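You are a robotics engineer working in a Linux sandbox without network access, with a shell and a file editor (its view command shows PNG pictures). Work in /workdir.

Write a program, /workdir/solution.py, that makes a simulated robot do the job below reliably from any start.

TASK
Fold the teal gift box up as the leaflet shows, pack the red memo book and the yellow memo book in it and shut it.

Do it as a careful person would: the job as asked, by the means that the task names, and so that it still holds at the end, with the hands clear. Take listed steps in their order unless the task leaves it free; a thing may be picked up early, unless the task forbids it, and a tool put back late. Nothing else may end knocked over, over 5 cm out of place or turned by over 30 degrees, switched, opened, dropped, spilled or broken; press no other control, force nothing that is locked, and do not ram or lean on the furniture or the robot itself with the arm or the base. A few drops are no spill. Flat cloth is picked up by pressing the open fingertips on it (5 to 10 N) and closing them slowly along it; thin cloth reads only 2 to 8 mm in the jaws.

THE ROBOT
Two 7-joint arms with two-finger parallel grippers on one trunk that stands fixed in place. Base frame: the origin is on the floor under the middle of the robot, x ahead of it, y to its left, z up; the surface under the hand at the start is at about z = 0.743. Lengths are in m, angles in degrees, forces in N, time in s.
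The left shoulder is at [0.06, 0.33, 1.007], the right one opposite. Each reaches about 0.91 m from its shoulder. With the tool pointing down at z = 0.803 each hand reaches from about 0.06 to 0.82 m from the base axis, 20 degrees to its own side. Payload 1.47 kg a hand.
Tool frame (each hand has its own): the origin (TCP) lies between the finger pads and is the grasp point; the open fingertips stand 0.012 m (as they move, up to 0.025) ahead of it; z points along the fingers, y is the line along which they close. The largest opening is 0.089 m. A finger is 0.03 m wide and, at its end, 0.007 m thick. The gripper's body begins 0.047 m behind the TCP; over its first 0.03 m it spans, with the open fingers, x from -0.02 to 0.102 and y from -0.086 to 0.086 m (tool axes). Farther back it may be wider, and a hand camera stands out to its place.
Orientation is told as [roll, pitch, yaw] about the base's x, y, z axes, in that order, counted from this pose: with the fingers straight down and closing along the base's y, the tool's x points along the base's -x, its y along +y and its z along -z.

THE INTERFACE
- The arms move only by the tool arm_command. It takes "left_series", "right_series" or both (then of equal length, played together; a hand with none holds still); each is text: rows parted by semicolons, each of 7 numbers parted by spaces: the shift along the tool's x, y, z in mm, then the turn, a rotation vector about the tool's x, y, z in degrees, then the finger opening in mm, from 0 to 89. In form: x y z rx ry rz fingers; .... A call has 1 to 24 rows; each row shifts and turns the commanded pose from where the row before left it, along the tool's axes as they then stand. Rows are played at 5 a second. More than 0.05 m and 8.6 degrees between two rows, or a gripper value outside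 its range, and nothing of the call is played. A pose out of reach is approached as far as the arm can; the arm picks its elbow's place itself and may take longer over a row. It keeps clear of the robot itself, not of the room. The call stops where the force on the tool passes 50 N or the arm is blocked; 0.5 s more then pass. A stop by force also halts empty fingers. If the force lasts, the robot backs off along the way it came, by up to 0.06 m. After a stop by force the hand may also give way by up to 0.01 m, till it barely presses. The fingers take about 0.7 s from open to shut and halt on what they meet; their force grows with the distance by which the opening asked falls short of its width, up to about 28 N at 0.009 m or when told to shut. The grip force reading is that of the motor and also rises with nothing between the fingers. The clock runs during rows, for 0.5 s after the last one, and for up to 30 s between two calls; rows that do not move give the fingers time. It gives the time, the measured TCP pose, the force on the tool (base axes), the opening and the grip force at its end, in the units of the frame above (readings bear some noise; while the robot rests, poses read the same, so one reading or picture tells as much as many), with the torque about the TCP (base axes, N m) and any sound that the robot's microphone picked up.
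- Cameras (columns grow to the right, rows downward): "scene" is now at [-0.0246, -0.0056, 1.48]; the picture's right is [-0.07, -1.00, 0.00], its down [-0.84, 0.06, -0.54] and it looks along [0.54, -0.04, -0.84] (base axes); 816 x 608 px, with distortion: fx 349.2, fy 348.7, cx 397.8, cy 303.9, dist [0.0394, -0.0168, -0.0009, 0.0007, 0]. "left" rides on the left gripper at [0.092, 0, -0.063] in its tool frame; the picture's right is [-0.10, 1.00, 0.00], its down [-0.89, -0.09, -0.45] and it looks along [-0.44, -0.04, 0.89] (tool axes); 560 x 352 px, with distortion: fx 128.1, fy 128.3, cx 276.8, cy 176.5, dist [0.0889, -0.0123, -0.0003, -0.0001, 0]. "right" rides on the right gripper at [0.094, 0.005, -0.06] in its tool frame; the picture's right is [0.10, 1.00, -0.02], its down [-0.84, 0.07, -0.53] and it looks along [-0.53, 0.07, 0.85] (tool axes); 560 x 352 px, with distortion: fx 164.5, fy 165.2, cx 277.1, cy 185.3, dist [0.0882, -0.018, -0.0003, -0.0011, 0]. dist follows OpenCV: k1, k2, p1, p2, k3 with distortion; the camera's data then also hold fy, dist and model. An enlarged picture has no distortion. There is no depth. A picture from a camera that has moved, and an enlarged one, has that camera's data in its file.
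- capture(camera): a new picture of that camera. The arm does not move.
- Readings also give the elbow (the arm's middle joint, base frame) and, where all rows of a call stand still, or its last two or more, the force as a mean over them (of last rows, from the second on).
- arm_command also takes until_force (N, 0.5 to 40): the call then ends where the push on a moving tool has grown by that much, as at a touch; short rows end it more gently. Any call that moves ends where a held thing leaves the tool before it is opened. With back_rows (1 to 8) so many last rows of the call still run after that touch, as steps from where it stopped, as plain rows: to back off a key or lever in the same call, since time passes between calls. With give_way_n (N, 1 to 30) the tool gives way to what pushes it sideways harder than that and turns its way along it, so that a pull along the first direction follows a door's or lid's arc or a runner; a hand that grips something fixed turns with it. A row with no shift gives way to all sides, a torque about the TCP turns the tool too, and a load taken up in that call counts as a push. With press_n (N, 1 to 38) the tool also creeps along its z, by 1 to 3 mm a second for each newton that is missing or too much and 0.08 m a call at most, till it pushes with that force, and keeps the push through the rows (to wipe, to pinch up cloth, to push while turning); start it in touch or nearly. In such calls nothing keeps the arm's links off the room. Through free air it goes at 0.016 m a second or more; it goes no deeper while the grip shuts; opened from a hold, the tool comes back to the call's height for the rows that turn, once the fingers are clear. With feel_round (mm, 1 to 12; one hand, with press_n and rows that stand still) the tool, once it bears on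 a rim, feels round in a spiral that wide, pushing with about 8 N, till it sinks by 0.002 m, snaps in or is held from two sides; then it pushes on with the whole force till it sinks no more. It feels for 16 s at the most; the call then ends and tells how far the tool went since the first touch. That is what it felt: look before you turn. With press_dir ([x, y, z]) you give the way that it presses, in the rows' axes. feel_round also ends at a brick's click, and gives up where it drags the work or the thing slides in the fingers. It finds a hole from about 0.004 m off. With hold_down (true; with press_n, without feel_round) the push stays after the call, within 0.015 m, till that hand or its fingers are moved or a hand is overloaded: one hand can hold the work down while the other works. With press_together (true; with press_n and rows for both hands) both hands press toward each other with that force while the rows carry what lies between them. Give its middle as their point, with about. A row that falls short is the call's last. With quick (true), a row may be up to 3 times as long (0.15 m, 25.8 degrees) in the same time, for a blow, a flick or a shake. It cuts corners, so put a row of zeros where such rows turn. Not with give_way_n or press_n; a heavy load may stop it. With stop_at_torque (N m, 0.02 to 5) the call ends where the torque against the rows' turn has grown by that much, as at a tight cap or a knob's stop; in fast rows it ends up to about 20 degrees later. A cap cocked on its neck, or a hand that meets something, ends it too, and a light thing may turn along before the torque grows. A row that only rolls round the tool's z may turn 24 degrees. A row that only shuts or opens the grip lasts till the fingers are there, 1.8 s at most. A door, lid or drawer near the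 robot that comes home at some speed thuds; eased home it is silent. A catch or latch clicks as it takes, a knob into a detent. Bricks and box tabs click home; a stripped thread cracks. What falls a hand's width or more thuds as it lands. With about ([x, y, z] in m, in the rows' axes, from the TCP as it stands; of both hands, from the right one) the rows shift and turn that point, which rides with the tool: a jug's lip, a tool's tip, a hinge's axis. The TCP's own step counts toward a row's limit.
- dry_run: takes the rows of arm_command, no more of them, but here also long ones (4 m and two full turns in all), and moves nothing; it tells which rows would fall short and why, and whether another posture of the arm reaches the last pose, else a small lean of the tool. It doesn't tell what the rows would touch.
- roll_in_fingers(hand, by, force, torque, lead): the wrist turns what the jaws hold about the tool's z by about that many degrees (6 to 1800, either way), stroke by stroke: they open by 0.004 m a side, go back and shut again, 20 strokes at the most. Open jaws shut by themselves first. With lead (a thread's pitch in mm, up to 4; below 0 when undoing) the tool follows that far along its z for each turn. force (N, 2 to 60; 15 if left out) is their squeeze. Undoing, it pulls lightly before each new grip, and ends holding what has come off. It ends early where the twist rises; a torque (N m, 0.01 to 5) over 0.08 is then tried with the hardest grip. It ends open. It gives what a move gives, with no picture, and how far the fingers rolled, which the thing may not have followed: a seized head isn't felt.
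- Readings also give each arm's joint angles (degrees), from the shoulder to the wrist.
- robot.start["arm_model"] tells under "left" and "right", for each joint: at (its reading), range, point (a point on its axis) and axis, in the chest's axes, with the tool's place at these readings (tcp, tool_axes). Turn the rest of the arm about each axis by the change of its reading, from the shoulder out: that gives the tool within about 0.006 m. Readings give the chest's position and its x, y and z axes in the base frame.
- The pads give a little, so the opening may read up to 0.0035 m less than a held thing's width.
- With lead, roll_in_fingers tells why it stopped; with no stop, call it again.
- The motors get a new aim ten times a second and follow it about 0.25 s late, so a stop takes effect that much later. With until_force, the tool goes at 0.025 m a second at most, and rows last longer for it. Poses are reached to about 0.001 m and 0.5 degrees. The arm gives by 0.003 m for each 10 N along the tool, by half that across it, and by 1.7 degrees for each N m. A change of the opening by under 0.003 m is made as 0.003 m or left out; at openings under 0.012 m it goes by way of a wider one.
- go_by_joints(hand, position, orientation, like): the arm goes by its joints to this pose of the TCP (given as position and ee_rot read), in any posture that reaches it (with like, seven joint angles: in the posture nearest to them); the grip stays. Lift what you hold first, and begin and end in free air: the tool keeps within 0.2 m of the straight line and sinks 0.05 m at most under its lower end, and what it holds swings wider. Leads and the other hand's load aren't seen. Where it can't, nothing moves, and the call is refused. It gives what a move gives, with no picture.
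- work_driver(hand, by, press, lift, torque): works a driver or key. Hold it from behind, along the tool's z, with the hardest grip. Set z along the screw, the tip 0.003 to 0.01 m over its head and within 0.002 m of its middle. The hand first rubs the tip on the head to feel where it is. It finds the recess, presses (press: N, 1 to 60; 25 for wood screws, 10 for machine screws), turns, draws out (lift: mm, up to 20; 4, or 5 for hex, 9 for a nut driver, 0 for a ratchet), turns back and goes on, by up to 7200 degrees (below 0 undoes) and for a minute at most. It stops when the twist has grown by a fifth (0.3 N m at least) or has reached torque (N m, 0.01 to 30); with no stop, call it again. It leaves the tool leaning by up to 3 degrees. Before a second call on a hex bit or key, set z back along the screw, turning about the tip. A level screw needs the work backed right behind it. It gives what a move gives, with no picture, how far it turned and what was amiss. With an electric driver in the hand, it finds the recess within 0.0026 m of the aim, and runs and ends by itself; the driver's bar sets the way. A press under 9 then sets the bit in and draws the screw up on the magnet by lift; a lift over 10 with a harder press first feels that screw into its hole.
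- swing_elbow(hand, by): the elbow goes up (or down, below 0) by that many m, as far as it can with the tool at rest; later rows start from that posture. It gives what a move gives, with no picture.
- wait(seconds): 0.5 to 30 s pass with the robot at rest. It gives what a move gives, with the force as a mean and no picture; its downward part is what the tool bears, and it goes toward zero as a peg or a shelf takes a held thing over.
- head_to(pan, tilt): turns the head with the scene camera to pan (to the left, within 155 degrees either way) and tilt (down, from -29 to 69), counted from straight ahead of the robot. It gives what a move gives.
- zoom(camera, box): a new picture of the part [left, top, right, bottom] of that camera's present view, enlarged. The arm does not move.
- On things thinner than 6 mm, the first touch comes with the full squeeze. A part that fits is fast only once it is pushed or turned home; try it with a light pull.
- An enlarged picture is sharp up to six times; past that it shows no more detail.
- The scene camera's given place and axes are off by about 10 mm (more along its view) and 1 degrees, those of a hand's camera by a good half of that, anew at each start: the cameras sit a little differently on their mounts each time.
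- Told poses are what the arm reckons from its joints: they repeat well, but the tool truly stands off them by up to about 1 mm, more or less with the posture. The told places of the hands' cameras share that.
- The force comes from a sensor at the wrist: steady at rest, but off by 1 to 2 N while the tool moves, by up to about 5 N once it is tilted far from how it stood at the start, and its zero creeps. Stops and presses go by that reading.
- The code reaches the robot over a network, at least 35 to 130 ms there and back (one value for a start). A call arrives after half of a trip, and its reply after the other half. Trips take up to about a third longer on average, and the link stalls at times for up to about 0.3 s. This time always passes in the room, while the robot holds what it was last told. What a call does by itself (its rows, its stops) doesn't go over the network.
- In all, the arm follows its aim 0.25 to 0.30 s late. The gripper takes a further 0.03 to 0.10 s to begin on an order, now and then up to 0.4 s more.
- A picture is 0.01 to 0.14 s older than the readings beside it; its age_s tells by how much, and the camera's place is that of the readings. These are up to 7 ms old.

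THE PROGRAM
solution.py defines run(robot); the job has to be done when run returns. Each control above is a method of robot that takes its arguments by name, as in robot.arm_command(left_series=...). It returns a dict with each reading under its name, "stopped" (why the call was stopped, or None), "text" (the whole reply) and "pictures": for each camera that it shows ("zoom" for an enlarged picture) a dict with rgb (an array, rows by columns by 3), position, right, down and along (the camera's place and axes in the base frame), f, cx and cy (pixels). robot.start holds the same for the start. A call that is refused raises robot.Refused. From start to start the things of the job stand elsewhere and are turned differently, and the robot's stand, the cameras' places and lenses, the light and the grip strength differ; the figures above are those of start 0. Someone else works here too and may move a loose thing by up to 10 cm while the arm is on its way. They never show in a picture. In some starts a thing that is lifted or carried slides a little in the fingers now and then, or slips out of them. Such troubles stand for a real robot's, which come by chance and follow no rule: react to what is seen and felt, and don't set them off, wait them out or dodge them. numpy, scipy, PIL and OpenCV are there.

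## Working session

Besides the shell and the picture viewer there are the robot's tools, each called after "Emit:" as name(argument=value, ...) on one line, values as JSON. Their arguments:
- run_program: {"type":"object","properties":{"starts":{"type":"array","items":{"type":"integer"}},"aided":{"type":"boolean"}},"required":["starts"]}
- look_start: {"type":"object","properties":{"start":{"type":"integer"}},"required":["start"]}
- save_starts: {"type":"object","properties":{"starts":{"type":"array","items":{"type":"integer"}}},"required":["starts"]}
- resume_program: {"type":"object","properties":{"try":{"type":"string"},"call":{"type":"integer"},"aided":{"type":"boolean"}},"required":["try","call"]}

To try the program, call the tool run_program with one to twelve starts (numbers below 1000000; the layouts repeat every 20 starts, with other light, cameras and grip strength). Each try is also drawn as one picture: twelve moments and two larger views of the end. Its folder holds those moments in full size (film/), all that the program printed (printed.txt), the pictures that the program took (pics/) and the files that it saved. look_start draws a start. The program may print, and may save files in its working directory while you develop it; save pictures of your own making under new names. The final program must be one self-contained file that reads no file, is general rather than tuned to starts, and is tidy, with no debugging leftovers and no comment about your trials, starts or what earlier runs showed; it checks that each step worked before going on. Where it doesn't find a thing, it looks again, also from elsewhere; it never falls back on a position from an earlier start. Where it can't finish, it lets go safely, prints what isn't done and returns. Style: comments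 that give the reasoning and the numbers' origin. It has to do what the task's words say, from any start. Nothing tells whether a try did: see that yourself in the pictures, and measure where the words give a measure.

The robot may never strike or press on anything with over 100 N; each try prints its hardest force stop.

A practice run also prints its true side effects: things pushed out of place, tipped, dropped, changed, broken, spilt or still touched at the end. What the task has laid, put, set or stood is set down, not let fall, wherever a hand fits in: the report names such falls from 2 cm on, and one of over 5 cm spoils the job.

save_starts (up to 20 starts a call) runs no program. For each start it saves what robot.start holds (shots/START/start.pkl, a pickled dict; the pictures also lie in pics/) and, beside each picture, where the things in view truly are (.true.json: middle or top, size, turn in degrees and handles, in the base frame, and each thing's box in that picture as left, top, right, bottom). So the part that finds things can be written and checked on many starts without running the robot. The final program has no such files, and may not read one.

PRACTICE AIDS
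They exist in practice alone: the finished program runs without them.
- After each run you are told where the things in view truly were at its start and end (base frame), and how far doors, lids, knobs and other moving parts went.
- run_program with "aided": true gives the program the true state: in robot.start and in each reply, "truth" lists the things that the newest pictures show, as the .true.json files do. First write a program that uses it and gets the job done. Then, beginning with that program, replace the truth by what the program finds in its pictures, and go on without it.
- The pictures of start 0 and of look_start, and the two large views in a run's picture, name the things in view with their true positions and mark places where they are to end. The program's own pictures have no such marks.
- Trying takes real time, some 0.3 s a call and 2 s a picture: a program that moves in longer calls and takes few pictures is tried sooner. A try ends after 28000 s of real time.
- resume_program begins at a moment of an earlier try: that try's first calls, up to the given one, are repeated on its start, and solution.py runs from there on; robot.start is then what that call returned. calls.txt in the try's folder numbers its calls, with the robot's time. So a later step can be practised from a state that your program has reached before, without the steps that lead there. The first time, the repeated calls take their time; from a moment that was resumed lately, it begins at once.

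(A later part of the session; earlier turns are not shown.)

```bash
cd /workdir; tail -n 50 runs/067*/log.txt | cut -c1-230
```

```text
==> runs/067_start1/log.txt <==
[19] ['survey:802', 'go_home:706'] left hand out of reach, approached as far as the arm can: row 1
[21] 0 survey |  | 308 205 6.8 t=30
[21]   true  | 309 206 7.0 z 747.0 [0.747, 0.749] place [379.5 288.8] 3.0
[26] ['drag:861', 'go_home:706'] left hand out of reach, approached as far as the arm can: row 1
[28] 1 lay_out |  | 377 285 3.7 t=46
[41] ['raise_front:894', 'go_home:706'] left hand out of reach, approached as far as the arm can: row 1
[42] 2 raise_front | F=32 | 384 291 2.6 t=84
[65]   look 1 LT 120/-0
[68] ['crease_back:926', 'go_home:706'] left hand out of reach, approached as far as the arm can: row 1
[69] 3 crease_back | F=51 B=68 RW=2 | 385 292 2.8 t=162
[74] ['crease_front:944', 'go_home:706'] left hand out of reach, approached as far as the arm can: row 1
[75] 4 crease_front | F=85 B=68 RW=2 | 387 292 2.2 t=186
[81] ['fold_ear:963', 'go_home:706'] left hand out of reach, approached as far as the arm can: row 1
[82] 5 fold_ear 1 -1 | F=81 B=68 LFE=84 RW=2 | 387 292 2.2 t=206
[88] ['fold_ear:963', 'go_home:706'] left hand out of reach, approached as far as the arm can: row 1
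[89] 6 fold_ear 1 1 | F=79 B=75 LFE=83 LBE=80 RW=2 | 387 292 2.4 t=226
[104] 7 fold_ear -1 -1 | F=81 B=75 LFE=84 LBE=81 RFE=83 RW=2 | 386 292 2.3 t=263
[110] 8 fold_ear -1 1 | F=80 B=75 LID=-1 LFE=84 LBE=81 RFE=79 RBE=78 RW=2 | 386 292 2.3 t=283
[119] ['raise_side:984', 'go_home:706'] right hand out of reach, approached as far as the arm can: row 1
[120] 9 raise_side -1 | F=79 B=75 LID=-2 LFE=84 LBE=81 RFE=83 RBE=78 RO=48 RW=1 | 387 293 2.3 t=315
[125] ['let_go:735', 'go_home:706'] left hand out of reach, approached as far as the arm can: row 1
[138] ['raise_side:984', 'go_home:706'] left hand out of reach, approached as far as the arm can: row 1
[139] 10 raise_side 1 | F=79 B=75 LID=-2 LFE=83 LBE=80 LO=51 RFE=83 RBE=78 RO=48 RW=2 | 386 292 2.5 t=366
[155] ['attempt:1243', 'roll_side:1034'] heard: click, click
[158] 11 roll_side 1 | F=87 B=88 RFE=83 RBE=78 RO=48 | 388 189 3.0 t=431
[177] ['attempt:1243', 'roll_side:1034'] heard: click, click
[180] 12 roll_side -1 | F=88 B=89 | 390 165 1.5 t=498
[216] ['pack:1116', 'go_home:706'] right hand out of reach, approached as far as the arm can: row 1
[217] 13 pack | F=89 B=90 LID=-2 | 391 164 1.4 t=579
[248] ['pack:1116', 'go_home:706'] right hand out of reach, approached as far as the arm can: row 1
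[249] 14 pack | F=89 B=90 LID=-2 | 391 165 1.3 t=642
[257] 15 fold_tuck | F=89 B=90 LID=-2 TK=60 | 390 167 -0.3 t=670
[263] 16 fold_wing -1 | F=89 B=90 LID=-3 TK=57 RW=99 | 391 166 -0.1 t=692
[277]   look 1 B 103/91 LID -2/17 TK 63/55
[277] TROUBLE ['fold_wing:1180', 'check_crease:1225'] the left wing crease stands at 9 degrees F=91 B=91 LID=17 TK=55 LFE=90 LT=95 RFE=90 RBE=90 RO=90 RT=91 RI=89 RW=99 | 383 175 7.0
[283]   look 1 LW 1/8
[287]   look 1 B 102/91 LID -1/17 TK 63/55
[293]   look 1 B 104/91 LID -1/19 TK 60/53
[293] TROUBLE ['fold_wing:1180', 'check_crease:1225'] the left wing crease stands at -0 degrees F=91 B=91 LID=19 TK=53 LFE=90 LT=95 RFE=90 RBE=90 RO=90 RT=91 RI=89 RW=99 | 378 183 14.0
[299]   look 1 LW -0/9
[302]   look 1 B 103/91 LID -1/18 TK 60/53 LW -0/9
[304]   look 1 B 103/91 LID 0/18 TK 62/53
[308]   look 1 LW 1/9
[312]   look 1 B 102/91 LID 1/18 TK 61/53
[318]   look 1 B 104/91 LID 2/21 TK 45/36
[318] TROUBLE ['fold_wing:1180', 'check_crease:1225'] the left wing crease stands at 0 degrees F=91 B=91 LID=21 TK=36 LFE=90 LT=95 RFE=90 RBE=90 RO=90 RT=91 RI=89 RW=99 | 387 177 5.0

==> runs/067_start19/log.txt <==
[19] ['survey:802', 'go_home:706'] left hand out of reach, approached as far as the arm can: row 1
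[21] ['survey:802', 'go_home:706'] right hand out of reach, approached as far as the arm can: row 1
[22] 0 survey |  | 563 190 19.0 t=30
[22]   true  | 562 190 19.0 z 744.8 [0.745, 0.747] place [563.  307.6] -1.0
[24] ['put_back:833', 'drag:857'] right hand out of reach, approached as far as the arm can: row 17 (row 17: the arm is stretched; short by 0.007 m and 0.0 degrees)
[24] TROUBLE ['put_back:833', 'drag:857'] the arm stopped: out of reach  | 565 270 18.0
[25] ['attempt:1239', 'back_out:719'] right hand out of reach, approached as far as the arm can: row 7 (row 7: the arm is stretched; short by 0.01 m and 0.0 degrees)
[25] TROUBLE ['attempt:1239', 'back_out:719'] the arm stopped: out of reach  | 565 271 18.0
[26] ['attempt:1239', 'back_out:719'] right hand out of reach, approached as far as the arm can: row 3 (row 3: the arm is stretched; short by 0.011 m and 0.0 degrees)
[26] TROUBLE ['attempt:1239', 'back_out:719'] the arm stopped: out of reach  | 565 271 18.0

==> runs/067_start4/log.txt <==
[11] TROUBLE ['attempt:1243', 'survey:790'] the flat box was not found  | 353 274 19.0
[15] ['back_out:720', 'go_home:704'] left hand out of reach, approached as far as the arm can: row 5 (row 5: the arm would meet the robot's body; short by 0.015 m and 6.0 degrees)
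[15] TROUBLE ['back_out:720', 'go_home:704'] the arm stopped: out of reach  | 353 274 19.0
[16] ['attempt:1239', 'back_out:719'] left hand out of reach, approached as far as the arm can: row 2 (row 2: the arm would meet the robot's body; short by 0.01 m and 0.0 degrees)
[16] TROUBLE ['attempt:1239', 'back_out:719'] the arm stopped: out of reach  | 353 274 19.0
```

```bash
cd /workdir && ls && wc -l src/*.py
```

```text
__pycache__
arm.py
build.sh
exp
geo0.py
lg.py
mk.sh
mock.py
mont.py
out.sh
pics
rect0.py
res.py
runs
shots
solution.py
src
start0
t1.py
t2.py
t3.py
t4.py
t5.py
t6.py
t_out.py
top.py
tv.py
   75 src/a_geom.py
  103 src/b_box.py
  164 src/c_arms.py
  234 src/d_eyes.py
   95 src/d_look.py
  583 src/e_job.py
  148 src/lib0.py
   72 src/z_dev.py
 1474 total
```

```bash
cd /workdir && cat src/a_geom.py src/b_box.py src/c_arms.py
```

```text
"""Fold the teal gift box (a roll-end mailer), pack two memo books and shut it.

Lengths are in mm, angles in degrees, forces in N; a pose is a 4 x 4 matrix.
"""
import re

import cv2
import numpy as np
from scipy.spatial.transform import Rotation

X, Y, Z = np.eye(3)
LEFT, RIGHT = 1, -1
SIDE = {LEFT: 'left', RIGHT: 'right'}
inv = np.linalg.inv


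class Trouble(Exception):
    """Something did not go as planned; the text says what."""


# ---------------------------------------------------------------- geometry

def unit(vector):
    vector = np.asarray(vector, float)
    return vector / (np.linalg.norm(vector, axis=-1, keepdims=True) + 1e-12)


def cos_sin(angle):
    return np.cos(np.radians(angle)), np.sin(np.radians(angle))


def pose(rotation=np.eye(3), position=(0, 0, 0)):
    matrix = np.eye(4)
    matrix[:3, :3], matrix[:3, 3] = rotation, position
    return matrix


def shift(x=0.0, y=0.0, z=0.0):
    return pose(position=(x, y, z))


def turn(vector, about=(0, 0, 0)):
    """The turn by a rotation vector about a point."""
    rotation = cv2.Rodrigues(np.radians(np.asarray(vector, float)))[0]
    return pose(rotation, about - rotation @ about)


def level(x, y, z, heading):
    """The frame of a thing that lies level."""
    return shift(x, y, z) @ turn(heading * Z)


def heading_of(frame):
    return np.degrees(np.arctan2(frame[1, 0], frame[0, 0]))


def rotation_vector(frame):
    return Rotation.from_matrix(frame[:3, :3]).as_rotvec(degrees=True)


def apply(frame, points):
    return np.asarray(points, float) @ frame[:3, :3].T + frame[:3, 3]


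def apart(first, second):
    """The distance and the angle between two poses."""
    between = inv(first) @ second
    return np.linalg.norm(between[:3, 3]), np.linalg.norm(rotation_vector(between))


def sweep(start, end, step=5):
    """Even steps from start to end, both included."""
    return np.linspace(start, end, int(np.ceil(abs(end - start) / step)) + 1)


# ---------------------------------------------------------------- the blank
# Box frame: the origin is on the table under the middle of the box's floor,
# u (x) points to the lid, v (y) to the left.  The cut was measured in an
# enlarged, rectified picture of the flat blank.

CARD = 1.8            # thickness
HALF_U = 53.6         # creases of the front and back wall
HALF_V = 80.7         # creases of the outer side walls
WALL = 56.7           # height of the front and back wall
EAR_V = 78.3          # creases of the ears
RIDGE_V = 138.0       # the narrow strip on top of a side wall begins
INNER_V = 142.8       # ... and ends, where the inner wall begins
FLAP_V = 198.0        # free edge of the inner wall
LID = 104.7           # depth of the lid
WING_V = 72.5         # creases of the lid's wings
RIM_U = HALF_U + WALL
TUCK_U = RIM_U + LID


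def cut_blank():
    """Each panel's parent and corners, anticlockwise, beginning with its crease."""
    def whole(*half):
        corners = [(u, -v) for u, v in half] + list(half[::-1])
        return corners[-1:] + corners[:-1]

    def mirrored(corners, u, v):
        corners = np.array(corners) * (u, v)
        return corners if u * v > 0 else np.roll(corners[::-1], 2, axis=0)

    def strip(half, near, far):
        return [(-half, near), (half, near), (half, far), (-half, far)]

    wall = [(HALF_U, EAR_V), (RIM_U, EAR_V)]
    notch = [(RIM_U, 11), (RIM_U - 6.5, 9), (RIM_U - 10.5, 3.5)]
    tuck = [(TUCK_U, 68.3), (244.5, 68.3), (255.5, 65.4), (263.6, 57.3), (266.5, 46.3)]
    ear = [(55.5, EAR_V), (108.5, EAR_V), (107, 103), (93, 127), (59.5, 127), (55.5, 123)]
    wing = [(113.4, WING_V), (210.3, WING_V), (193.3, 121.3), (156.6, 121.3), (138, 109.4),
            (124.4, 96.6), (117.4, 86.4)]
    inner = [(-51, INNER_V), (51, INNER_V), (48.5, FLAP_V), (-48.5, FLAP_V)]
    panels = {'floor': (None, strip(HALF_U, -HALF_V, HALF_V)),
              'front': ('floor', mirrored(whole(*wall, *notch), -1, 1)),
              'back': ('floor', whole(*wall)),
              'lid': ('back', whole((RIM_U, WING_V), (TUCK_U, WING_V))),
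              'tuck': ('lid', whole(*tuck))}
    for side, name in SIDE.items():
        for part, parent, end, corners in (
                ('front ear', 'front', -1, ear), ('back ear', 'back', 1, ear),
                ('wing', 'lid', 1, wing),
                ('outer', 'floor', 1, strip(54.3, HALF_V, RIDGE_V)),
                ('ridge', name + ' outer', 1, strip(51, RIDGE_V, INNER_V)),
                ('inner', name + ' ridge', 1, inner)):
            panels[f'{name} {part}'] = (parent, mirrored(corners, end, side))
    return {name: (parent, np.array(corners, float)) for name, (parent, corners) in panels.items()}


PANELS = cut_blank()


def panel_frames(state):
    """For each panel, the pose that takes its middle plane from the flat blank to its place.

    A state holds the box's x, y, z and heading, and each crease's angle under
    its panel's name: 0 is flat, 90 is folded as in the finished box.
    """
    frames = {'floor': level(state['x'], state['y'], state['z'] + CARD / 2, state['heading'])}
    for name, (parent, corners) in PANELS.items():
        if parent:
            start, end = np.c_[corners[:2], [0, 0]]
            frames[name] = frames[parent] @ turn(unit(end - start) * state[name], start)
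    return frames


def draw_chart():
    """The flat blank at two pixels a mm, each panel filled with its index."""
    chart = np.full((1200, 1200), -1, np.int16)
    for index, (_, corners) in enumerate(PANELS.values()):
        cv2.fillPoly(chart, [np.rint(corners * 2 + 600).astype(np.int32)], index)
    return chart


CHART = draw_chart()


def panel_at(points):
    cells = np.clip(np.rint(points * 2 + 600), 0, 1199).astype(int)
    return CHART[cells[..., 1], cells[..., 0]]


def sample_edges():
    """Points every 5 mm round each panel: its index, the point and the outward normal."""
    samples = []
    for index, (_, corners) in enumerate(PANELS.values()):
        for start, along in zip(corners, np.roll(corners, -1, axis=0) - corners):
            count = round(np.linalg.norm(along) / 5)
            samples += [(index, start + along * (n + 0.5) / count, unit([along[1], -along[0]]))
                        for n in range(count)]
    return map(np.array, zip(*samples))


EDGE_PANEL, EDGE_POINT, EDGE_NORMAL = sample_edges()
EDGE_IS_CUT = panel_at(EDGE_POINT + EDGE_NORMAL) < 0


# ---------------------------------------------------------------- the arms

DOWN = pose(np.diag([-1.0, 1.0, -1.0]))    # the tool at roll, pitch, yaw 0
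HALF_FINGER = 15.0                         # half a finger's width


def tip_ahead(opening):
    """How far the fingertips stand ahead of the TCP.

    They swing on 55 mm links: 12 mm when wide open, 24 mm when shut.
    """
    return np.sqrt(55 ** 2 - (opening / 2 - 9) ** 2) - 30


def attitude(lean_x, lean_y, camera):
    """The tool pointing down with its camera toward a heading, then leant over."""
    return turn([lean_x, lean_y, 0]) @ turn((camera + 180) * Z) @ DOWN


class Hand:
    """One arm.  A waypoint is a pair: the TCP's pose and the finger opening."""

    def __init__(self, rig, side):
        self.rig, self.side, self.name = rig, side, SIDE[side]
        self.aim, self.opening = self.pose(), min(89.0, self.width())

    def pose(self):
        reading = self.rig.reading
        rotation = Rotation.from_euler('xyz', reading[self.name + '_ee_rot'], degrees=True)
        return pose(rotation.as_matrix(), np.array(reading[self.name + '_position']) * 1000) @ DOWN

    def width(self):
        return self.rig.reading[self.name + '_gripper_width'] * 1000

    def force(self):
        return np.array(self.rig.reading[self.name + '_wrist_force'])

    def tip(self, edge=0):
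        return apply(self.pose(), [edge * HALF_FINGER, 0, tip_ahead(self.width())])

    def at(self, frame, point, camera=0, lean=0, toward=90, opening=0, edge=0):
        """The waypoint that puts the fingertips at a point of a level frame.

        It is written for the left hand and mirrored for the right one, so y and
        a heading of 90 mean "to this hand's own side".  camera is the heading of
        the hand's camera side and toward that of its lean; edge 1 or -1 takes
        the tip's edge on or opposite the camera side instead of its middle.
        """
        cos, sin = cos_sin(self.side * toward)
        tool = attitude(-sin * lean, cos * lean, self.side * camera)
        back = shift(-edge * HALF_FINGER, 0, -tip_ahead(opening))
        return frame @ shift(point[0], self.side * point[1], point[2]) @ tool @ back, opening

    def moved(self, by, opening=None):
        return shift(*by) @ self.aim, self.opening if opening is None else opening

    def angles(self, tool):
        """The inverse of attitude, with the camera's heading within the wrist's range."""
        axis = np.cross(-Z, tool[:3, 2])
        lean = unit(axis) * np.degrees(np.arctan2(np.linalg.norm(axis), -tool[2, 2]))
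        camera = (self.side * heading_of(turn(-lean) @ tool) + 230) % 360 - 230
        return np.array([lean[0], lean[1], self.side * camera])

    def rows(self, way, step):
        """The way cut into rows of at most step mm and 8 degrees."""
        rows, (start, opened) = [], (self.aim, self.opening)
        for end, opening in way:
            first = np.r_[start[:3, 3], self.angles(start), opened]
            change = np.r_[end[:3, 3], self.angles(end), opening] - first
            count = max(np.linalg.norm(change[:3]) / step, apart(start, end)[1] / 7.6,
                        np.linalg.norm(change[3:6]) / 8, 1)
            for part in np.linspace(0, 1, int(count + 0.999) + 1)[1:]:
                row = first + part * change
                rows.append((shift(*row[:3]) @ attitude(*row[3:6]), row[6]))
            start, opened = end, opening
        return rows

    def series(self, rows):
        """Rows as text.  The robot rounds to 0.1, so each row makes up for the one before."""
        lines = []
        for target, self.opening in rows:
            change = inv(self.aim) @ target
            move, spin = change[:3, 3], rotation_vector(change)
            limit = max(1, np.linalg.norm(move) / 49, np.linalg.norm(spin) / 8.5)
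            move, spin = (move / limit).round(1), (spin / limit).round(1)
            lines.append(' '.join(f'{number:.1f}' for number in (*move, *spin, self.opening)))
            self.aim = self.aim @ shift(*move) @ turn(spin)
        return '; '.join(lines)

    def go(self, *way, **options):
        return self.rig.move({self: way}, **options)

    def grip(self, *openings):
        self.go(*[(self.aim, opening) for opening in openings])

    def touch_down(self, depth, force=2):
        """Sink slowly; True if something stopped the hand."""
        return self.go(self.moved(-depth * Z), step=1.5, until_force=force)

    def press_down(self, force):
        """Press and keep pressing while the other hand works."""
        down = (self.aim[:3, :3].T @ -Z).tolist()
        self.go(*[self.moved((0, 0, 0))] * 4, press_n=force, hold_down=True, press_dir=down)
        self.aim = self.pose()

    def lift(self, height):
        """Rise from a press, after which the robot's aim is not the one last told."""
        self.aim = self.pose()
        self.go(self.moved(height * Z), step=10)
        self.aim = self.pose()


class Rig:
    """The robot: its two hands, its latest readings and the clicks it has heard."""

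    def __init__(self, robot):
        self.robot, self.reading, self.clicks = robot, robot.start, 0
        self.hands = {side: Hand(self, side) for side in SIDE}

    def call(self, control, **arguments):
        try:
            reply = getattr(self.robot, control)(**arguments)
        except self.robot.Refused as refusal:
            for hand in self.hands.values():
                hand.aim = hand.pose()
            raise Trouble(f'{control} was refused: {refusal}') from refusal
        if 'left_position' in reply:
            self.reading = reply
        for heard in re.findall(r'heard:(.*)', reply['text']):
            self.clicks += heard.count('click')
        return reply

    def wait(self, seconds):
        self.call('wait', seconds=seconds)

    def move(self, ways, step=30, **options):
        """Play the hands' ways together; True if until_force ended the move."""
        plans = {hand: hand.rows(way, step) for hand, way in ways.items()}
        length = max(map(len, plans.values()))
        for rows in plans.values():
            rows += rows[-1:] * (length - len(rows))
        done = alarms = 0
        while done < length:
            series = {hand.name + '_series': hand.series(rows[done:done + 24])
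                      for hand, rows in plans.items()}
            reply = self.call('arm_command', **series, **options)
            why = reply['stopped'] or ('out of reach' if 'out of reach' in reply['text'] else '')
            if not why:
                done += 24
                continue
            for hand in plans:
                hand.aim = hand.pose()
            if 'as much as was asked' in why:
                return True
            # The alarm for a lost load also sounds when a hand merely stops
            # pressing, so go on; whoever carries something checks the grip.
            alarms += 1
            if 'held thing' not in why or alarms > 3:
                raise Trouble(f'the arm stopped: {why}')
            row = re.search(r'row (\d+)', why)
            done = min(length - 1, done + (int(row.group(1)) - 1 if row else 23))
        return False
```

```bash
cd /workdir && cat src/d_eyes.py src/d_look.py
```

```text
# ---------------------------------------------------------------- seeing

def mount(camera):
    """The state's keys for the six errors of a camera's told pose."""
    return [(camera, axis) for axis in range(6)]


class View:
    """An enlarged, and thus undistorted, picture."""

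    def __init__(self, camera, picture):
        self.camera = camera
        self.rgb = cv2.GaussianBlur(picture['rgb'].astype(np.float32), (0, 0), 0.7)
        axes = np.stack([picture[axis] for axis in ('right', 'down', 'along')], axis=1)
        self.told = pose(axes, np.array(picture['position']) * 1000)
        self.focal, self.centre = picture['f'], np.array([picture['cx'], picture['cy']])
        red, green, blue = cv2.split(self.rgb)
        self.teal = (green + blue) / 2 - 1.3 * red - 2
        self.hidden = np.zeros(self.teal.shape, np.float32)

    def pose(self, state):
        error = [state[key] for key in mount(self.camera)]
        return self.told @ shift(*error[:3]) @ turn(error[3:])

    def project(self, state, points):
        seen = apply(inv(self.pose(state)), points)
        return seen[..., :2] / np.maximum(seen[..., 2:], 1) * self.focal + self.centre

    def rays(self, state, pixels):
        seen = np.c_[(pixels - self.centre) / self.focal, np.ones(len(pixels))]
        return unit(seen) @ self.pose(state)[:3, :3].T

    def from_above(self, state, image, frame, half, cell):
        """The image as it lies on a frame's plane; rows run along its x, columns along its y."""
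        steps = np.arange(-half, half + cell / 2, cell)
        grid = np.stack(np.meshgrid(steps, steps, [0], indexing='ij'), axis=-1)[:, :, 0]
        return sample(image, self.project(state, apply(frame, grid)))


def sample(image, pixels, outside=0):
    return cv2.remap(image, pixels.astype(np.float32), None, cv2.INTER_LINEAR, borderValue=outside)


def edge_points(state, faces):
    """The edge samples in the base frame, each on the given face (1 or -1) of its panel."""
    frames = np.array(list(panel_frames(state).values()))[EDGE_PANEL]
    flat = np.c_[EDGE_POINT, faces * CARD / 2]
    return np.einsum('nij,nj->ni', frames[:, :3, :3], flat) + frames[:, :3, 3]


class Outline:
    """Where a state says that teal should end in a view, and how far off it really does."""

    def __init__(self, state, view, reach):
        frames = np.array(list(panel_frames(state).values()))
        eye = view.pose(state)[:3, 3]
        eyes = np.einsum('kji,kj->ki', frames[:, :3, :3], eye - frames[:, :3, 3])
        self.view, self.faces = view, np.sign(eyes[EDGE_PANEL, 2])
        points = edge_points(state, self.faces)
        distance = np.linalg.norm(points - eye, axis=1)
        self.pixels = view.project(state, points)
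        self.scale = view.focal / max(np.median((points - eye) @ view.told[:3, 2]), 50)    # pixels a mm
        along = np.einsum('nij,nj->ni', frames[EDGE_PANEL, :3, :2], EDGE_NORMAL[:, ::-1] * (-1, 1))
        along = unit(view.project(state, points + along) - self.pixels)
        self.normals = along[:, ::-1] * (-1, 1) * self.faces[:, None]

        def depth(pixels):
            """How far off another panel than the sample's own shows at these pixels."""
            rays = view.rays(state, pixels) @ frames[:, :3, :3]
            far = -eyes[:, None, 2] / (rays[..., 2] + 1e-12)
            hit = panel_at(eyes[:, None, :2] + far[..., None] * rays[..., :2])
            own = np.arange(len(frames))[:, None]
            return np.where((hit == own) & (own != EDGE_PANEL), far, np.inf).min(axis=0)

        # In front of another panel an edge shows only by its brown cut face.
        toward = (eyes[EDGE_PANEL, :2] - EDGE_POINT) / distance[:, None]
        brown = EDGE_IS_CUT & ((toward * EDGE_NORMAL).sum(axis=1) * CARD * self.scale > 1.5)
        free = np.isinf(depth(self.pixels + 2.5 * self.scale * self.normals))
        covered = (depth(self.pixels) < distance - 3) | (sample(view.hidden, self.pixels[None], 1)[0] > 0)
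        buried = np.array([name.endswith('ear') and state[name.split()[0] + ' inner'] > 45 for name in PANELS])
        self.shown = (free | brown) & ~covered & ~buried[EDGE_PANEL]

        offsets = np.arange(-int(reach * self.scale + 1), int(reach * self.scale + 1) + 1)
        teal = sample(view.teal, self.pixels[:, None] + offsets[:, None] * self.normals[:, None], 1)
        inside, outside = teal[:, :-1], teal[:, 1:]
        ends = np.where((inside > 0) & (outside <= 0), offsets[:-1] + inside / (inside - outside + 1e-9), np.inf)
        self.off = ends[np.arange(len(ends)), np.abs(ends).argmin(axis=1)] / self.scale
        self.found = self.shown & np.isfinite(self.off)
        self.hits = np.sum(1 - np.abs(self.off[self.found]) / reach)
        self.match = self.found.sum() / max(self.shown.sum(), 1)

    def moved(self, state):
        """By how many mm the outline of another state lies outside this one."""
        pixels = self.view.project(state, edge_points(state, self.faces))
        return ((pixels - self.pixels) * self.normals).sum(axis=1)[self.found] / self.scale


def fit(state, views, spread, reaches, kind=Outline):
    """Gauss-Newton on the outline; spread gives the free entries and how far off they may be."""
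    prior, state, sigma = state, dict(state), np.array(list(spread.values()), float)
    for reach in reaches:
        outlines = [kind(state, view, reach) for view in views]
        off = np.concatenate([outline.off[outline.found] for outline in outlines])
        slopes = np.array([np.concatenate([outline.moved({**state, key: state[key] + 0.01})
                                           for outline in outlines]) * 100 for key in spread])
        back, change = np.array([prior[key] - state[key] for key in spread]), 0 * sigma
        for _ in range(4):
            weighted = slopes / ((reach / 4) ** 2 + (off - change @ slopes) ** 2) / 4
            change = np.linalg.solve(weighted @ slopes.T + np.diag(sigma ** -2), weighted @ off + back / sigma ** 2)
        for key, amount in zip(spread, change):
            state[key] += amount
    return state


def track(state, view, creases):
    """The state that fits a view best, with the box's place and these creases free."""
    def refined(start, reaches):
        spread = {name: 8 if abs(start[name]) > 5 else 1 for name in creases}
        return fit(start, [view], {'x': 8, 'y': 8, 'heading': 4, **spread}, reaches)

    state = refined(state, (20, 14, 10, 7, 5, 3))
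    for name in creases:
        now = Outline(state, view, 5)
        gains = {}
        for angle in sweep(0, 130, 4):
            other = Outline({**state, name: angle}, view, 5)
            gains[angle] = other.hits - now.hits - max(0, other.shown.sum() - now.shown.sum()) / 2
        if max(gains.values()) > 3:
            state = refined({**state, name: max(gains, key=gains.get)}, (7, 5, 3))
    return refined(state, (3, 2))


def search(state, view, turns):
    """The box's rough place: its shape, as the table shows it, is slid over the teal in a wide view."""
    cell, half = 4, 720
    table = shift(state['x'], state['y'], state['z'])
    seen = view.from_above(state, (view.teal > 0).astype(np.float32), table, half, cell)
    found = []
    for angle in turns:
        guess = {**state, 'heading': state['heading'] + angle}
        shape = np.zeros_like(view.teal)
        for name, frame in panel_frames(guess).items():
            corners = apply(frame, PANELS[name][1] @ np.eye(2, 3))
            cv2.fillPoly(shape, [np.rint(view.project(state, corners)).astype(np.int32)], 1)
        shape = view.from_above(state, shape, table, 320, cell)
        shape = 3 * shape - 2 * cv2.dilate(shape, np.ones((13, 13)))    # with no teal round it
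        _, merit, _, (column, row) = cv2.minMaxLoc(cv2.filter2D(seen, -1, shape, borderType=cv2.BORDER_CONSTANT))
        guess.update(x=state['x'] + row * cell - half, y=state['y'] + column * cell - half)
        found.append((merit, guess))
    return max(found, key=lambda entry: entry[0])[1]


def find_table_edge(state, view):
    """A frame on the table's front edge: the line where bright wood gives way to the dark floor."""
    light = np.log(view.rgb[..., 0] + 20)
    along = np.outer(state['y'] + sweep(-400, 400, 10), Y)
    found = []
    for heading in sweep(-15, 15, 1):
        for x in state['x'] - sweep(50, 320, 3):
            edge = level(x, 0, state['z'], heading)
            on, off = sample(light, view.project(state, apply(edge, [along + 5 * X, along - 20 * X])))
            near = sample(light, view.project(state, apply(edge, [along - 5 * X])))[0]
            found.append((np.minimum(on - off, 0.7).mean() + np.minimum(on - near, 0.2).mean(), edge))
    return max(found, key=lambda entry: entry[0])[1]


SPIRAL = 8      # a book's spiral stands out from its cover by this much


def cover_colour(view, colour):
    red, green, blue = cv2.split(view.rgb)
    return red - np.maximum(green, blue) if colour == 'red' else np.minimum(red, green) - blue


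def cover_frame(book):
    return level(book['x'], book['y'], book['z'], book['heading']) @ turn(book['pitch'] * Y)


class Cover:
    """Like Outline, for the four edges of a book's cover: where its colour falls off most steeply."""

    ALONG = np.linspace(-0.4, 0.4, 12)
    OUTWARD = np.repeat([X, Y, -X, -Y], len(ALONG), axis=0)
    RIM = OUTWARD / 2 + np.cross(Z, OUTWARD) * np.tile(ALONG, 4)[:, None]

    def __init__(self, book, view, reach):
        self.view, self.pixels = view, self.edges(book, view)
        along = self.edges(book, view, np.cross(Z, self.OUTWARD)) - self.pixels
        self.scale = np.linalg.norm(along, axis=1).mean()
        self.normals = unit(along)[:, ::-1] * (-1, 1)
        offsets = sweep(-reach - 1, reach + 1, 0.25)
        colour = sample(cover_colour(view, book['colour']),
                        self.pixels[:, None] + self.scale * offsets[:, None] * self.normals[:, None])
        fall = colour[:, :-8] - colour[:, 8:]
        self.off = offsets[4:-4][fall.argmax(axis=1)]
        self.found = fall.max(axis=1) > max(6, 0.1 * np.median(colour[:, 0]))
        self.match = np.mean(self.found & (np.abs(self.off) < 1.5))

    def edges(self, book, view, step=0):
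        rim = self.RIM * (book['length'], book['width'], 0)
        return view.project(book, apply(cover_frame(book), rim + step))

    def moved(self, book):
        return ((self.edges(book, self.view) - self.pixels) * self.normals).sum(axis=1)[self.found] / self.scale


def spot_book(state, view, colour, around):
    """The best place for a cover: a frame of its colour with less of it both inside and outside."""
    cell, half = 3, 450
    plane = shift(around[0], around[1], state['z'] + 25)
    seen = view.from_above(state, cover_colour(view, colour), plane, half, cell)
    grid = np.stack(np.meshgrid(*[sweep(-66, 66, cell)] * 2, [0], indexing='ij'), axis=-1)[:, :, 0]
    found = []
    for heading in sweep(0, 170, 10):
        size = np.abs(apply(turn(-heading * Z), grid)[..., :2] / (42, 27)).max(axis=-1)
        zones = (size < 0.5, (size > 0.7) & (size < 0.95), (size > 1.1) & (size < 1.3))
        inside, frame, outside = (cv2.filter2D(seen, -1, zone / zone.sum()) for zone in zones)
        merits = np.maximum(frame - inside, 0) * np.maximum(frame - outside, 0)
        _, merit, _, (column, row) = cv2.minMaxLoc(merits)
        found.append((merit, heading, *apply(plane, (row * cell - half, column * cell - half, 0))))
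    _, heading, x, y, z = max(found)
    return {**state, 'colour': colour, 'x': x, 'y': y, 'z': z, 'heading': heading, 'pitch': 0,
            'length': 84, 'width': 55}


def spiral_end(book, view):
    """1 or -1: the end of the cover along which the rings make the picture flicker."""
    def flicker(end):
        rings = [[(end * (book['length'] / 2 + out), across, 0) for across in sweep(-22, 22, 1)]
                 for out in (-2, 0, 2, 4)]
        return np.abs(np.diff(sample(view.rgb, view.project(book, apply(cover_frame(book), rings))), axis=1)).mean()
    return max((1, -1), key=flicker)


class Eyes:
    """What is known of the box, the table and the books, kept up by looking."""

    def __init__(self, rig):
        self.rig = rig
        self.state = {'x': 450.0, 'y': 0.0, 'z': 743.0, 'heading': 0.0}
        self.creases = [name for name in PANELS if name != 'floor']
        self.state.update({name: 0.0 for name in self.creases})
        self.state.update({key: 0.0 for camera in rig.reading['pictures'] for key in mount(camera)})
        self.whole = {camera: View(camera, picture) for camera, picture in rig.reading['pictures'].items()}
        self.table_edge, self.books = None, {}

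    def box(self):
        return level(*[self.state[key] for key in ('x', 'y', 'z', 'heading')])

    def expect(self, box=None, **angles):
        if box is not None:
            self.state.update(x=box[0, 3], y=box[1, 3], heading=heading_of(box))
        self.state.update(angles)

    def view(self, camera, points=None):
        """A picture, of the scene camera cut down to some points, with the hands marked as hiding."""
        whole = self.whole[camera]
        low, high = np.zeros(2), np.array(whole.teal.shape[::-1])
        if points is not None:
            pixels = whole.project(self.state, points)
            low, high = np.clip([pixels.min(axis=0) - 20, pixels.max(axis=0) + 20], low, high)
        reply = self.rig.call('zoom', camera=camera, box=[int(number) for number in (*low, *high)])
        view = View(camera, reply['pictures']['zoom'])
        for hand in self.rig.hands.values() if camera == 'scene' else ():
            half = hand.width() / 2
            balls = [(0, side * (half + y), z, radius) for side in (1, -1)
                     for y, z, radius in ((3, 12, 20), (8, -12, 22), (18, -38, 26))]
            balls += [(0, 0, z, 54) for z in sweep(-80, -280, 25)]
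            balls += [(92, 0, -63, 25), (70, 0, -85, 16), (-70, 0, -110, 36)]
            for *centre, radius in balls:
                centre = apply(hand.pose(), centre)
                size = radius * view.focal / apply(inv(view.told), centre)[2]
                cv2.circle(view.hidden, view.project(self.state, centre).astype(int).tolist(), int(size), 1, -1)
        return view

    def box_view(self):
        return self.view('scene', edge_points({**self.state, 'lid': 0}, 0 * EDGE_PANEL))

    def find_blank(self):
        for pan in (None, 0, 30, -30):
            if pan is not None:
                self.rig.call('head_to', pan=pan, tilt=55)
                self.whole['scene'] = View('scene', self.rig.call('capture', camera='scene')['pictures']['scene'])
            view = self.view('scene')
            state = search(self.state, view, sweep(-180, 175))
            state = fit(state, [view], {'x': 20, 'y': 20, 'z': 10, 'heading': 5}, (12, 8, 5, 4))
            if Outline(state, view, 4).match > 0.6:
                self.state = state
                return view
        raise Trouble('the flat box was not found')

    def calibrate(self, views, z_spread):
        spread = {'x': 30, 'y': 30, 'z': z_spread, 'heading': 3}
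        for camera in self.whole:
            spread.update(zip(mount(camera), np.array([10, 10, 15, 1, 1, 1]) * (1 if camera == 'scene' else 0.6)))
        state = fit(self.state, views, spread, (60, 45, 30, 20, 12, 8, 5, 3, 2, 2))
        if min(Outline(state, view, 2).match for view in views) < 0.65:
            raise Trouble('the cameras disagree about the box')
        self.state = state

    def look(self):
        for _ in range(2):
            view = self.box_view()
            state = track(self.state, view, self.creases)
            if Outline(state, view, 2).match < 0.8:
                self.state = search(self.state, self.view('scene'), sweep(-60, 60))
                view = self.box_view()
                state = max(state, track(self.state, view, self.creases), key=lambda s: Outline(s, view, 2).hits)
            if Outline(state, view, 2).match > 0.6:
                self.state = state
                return
        raise Trouble('the box cannot be made out')

    def see_book(self, colour, view):
        book = spot_book(self.state, view, colour, (520, -100))
        book = fit(book, [view], {'x': 5, 'y': 5, 'heading': 8, 'length': 5, 'width': 4}, (7, 5, 3), Cover)
        if Cover(book, view, 4).match < 0.45:
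            return None
        self.books[colour] = book
        return book

    def table_view(self):
        return self.view('scene', [(x, y, self.state['z']) for x in (300, 780) for y in (-400, 250)])

    def room(self, points):
        return min([np.linalg.norm(np.array(points)[:, :2] - (book['x'], book['y']), axis=1).min()
                    for book in self.books.values()], default=1000) - 105
```

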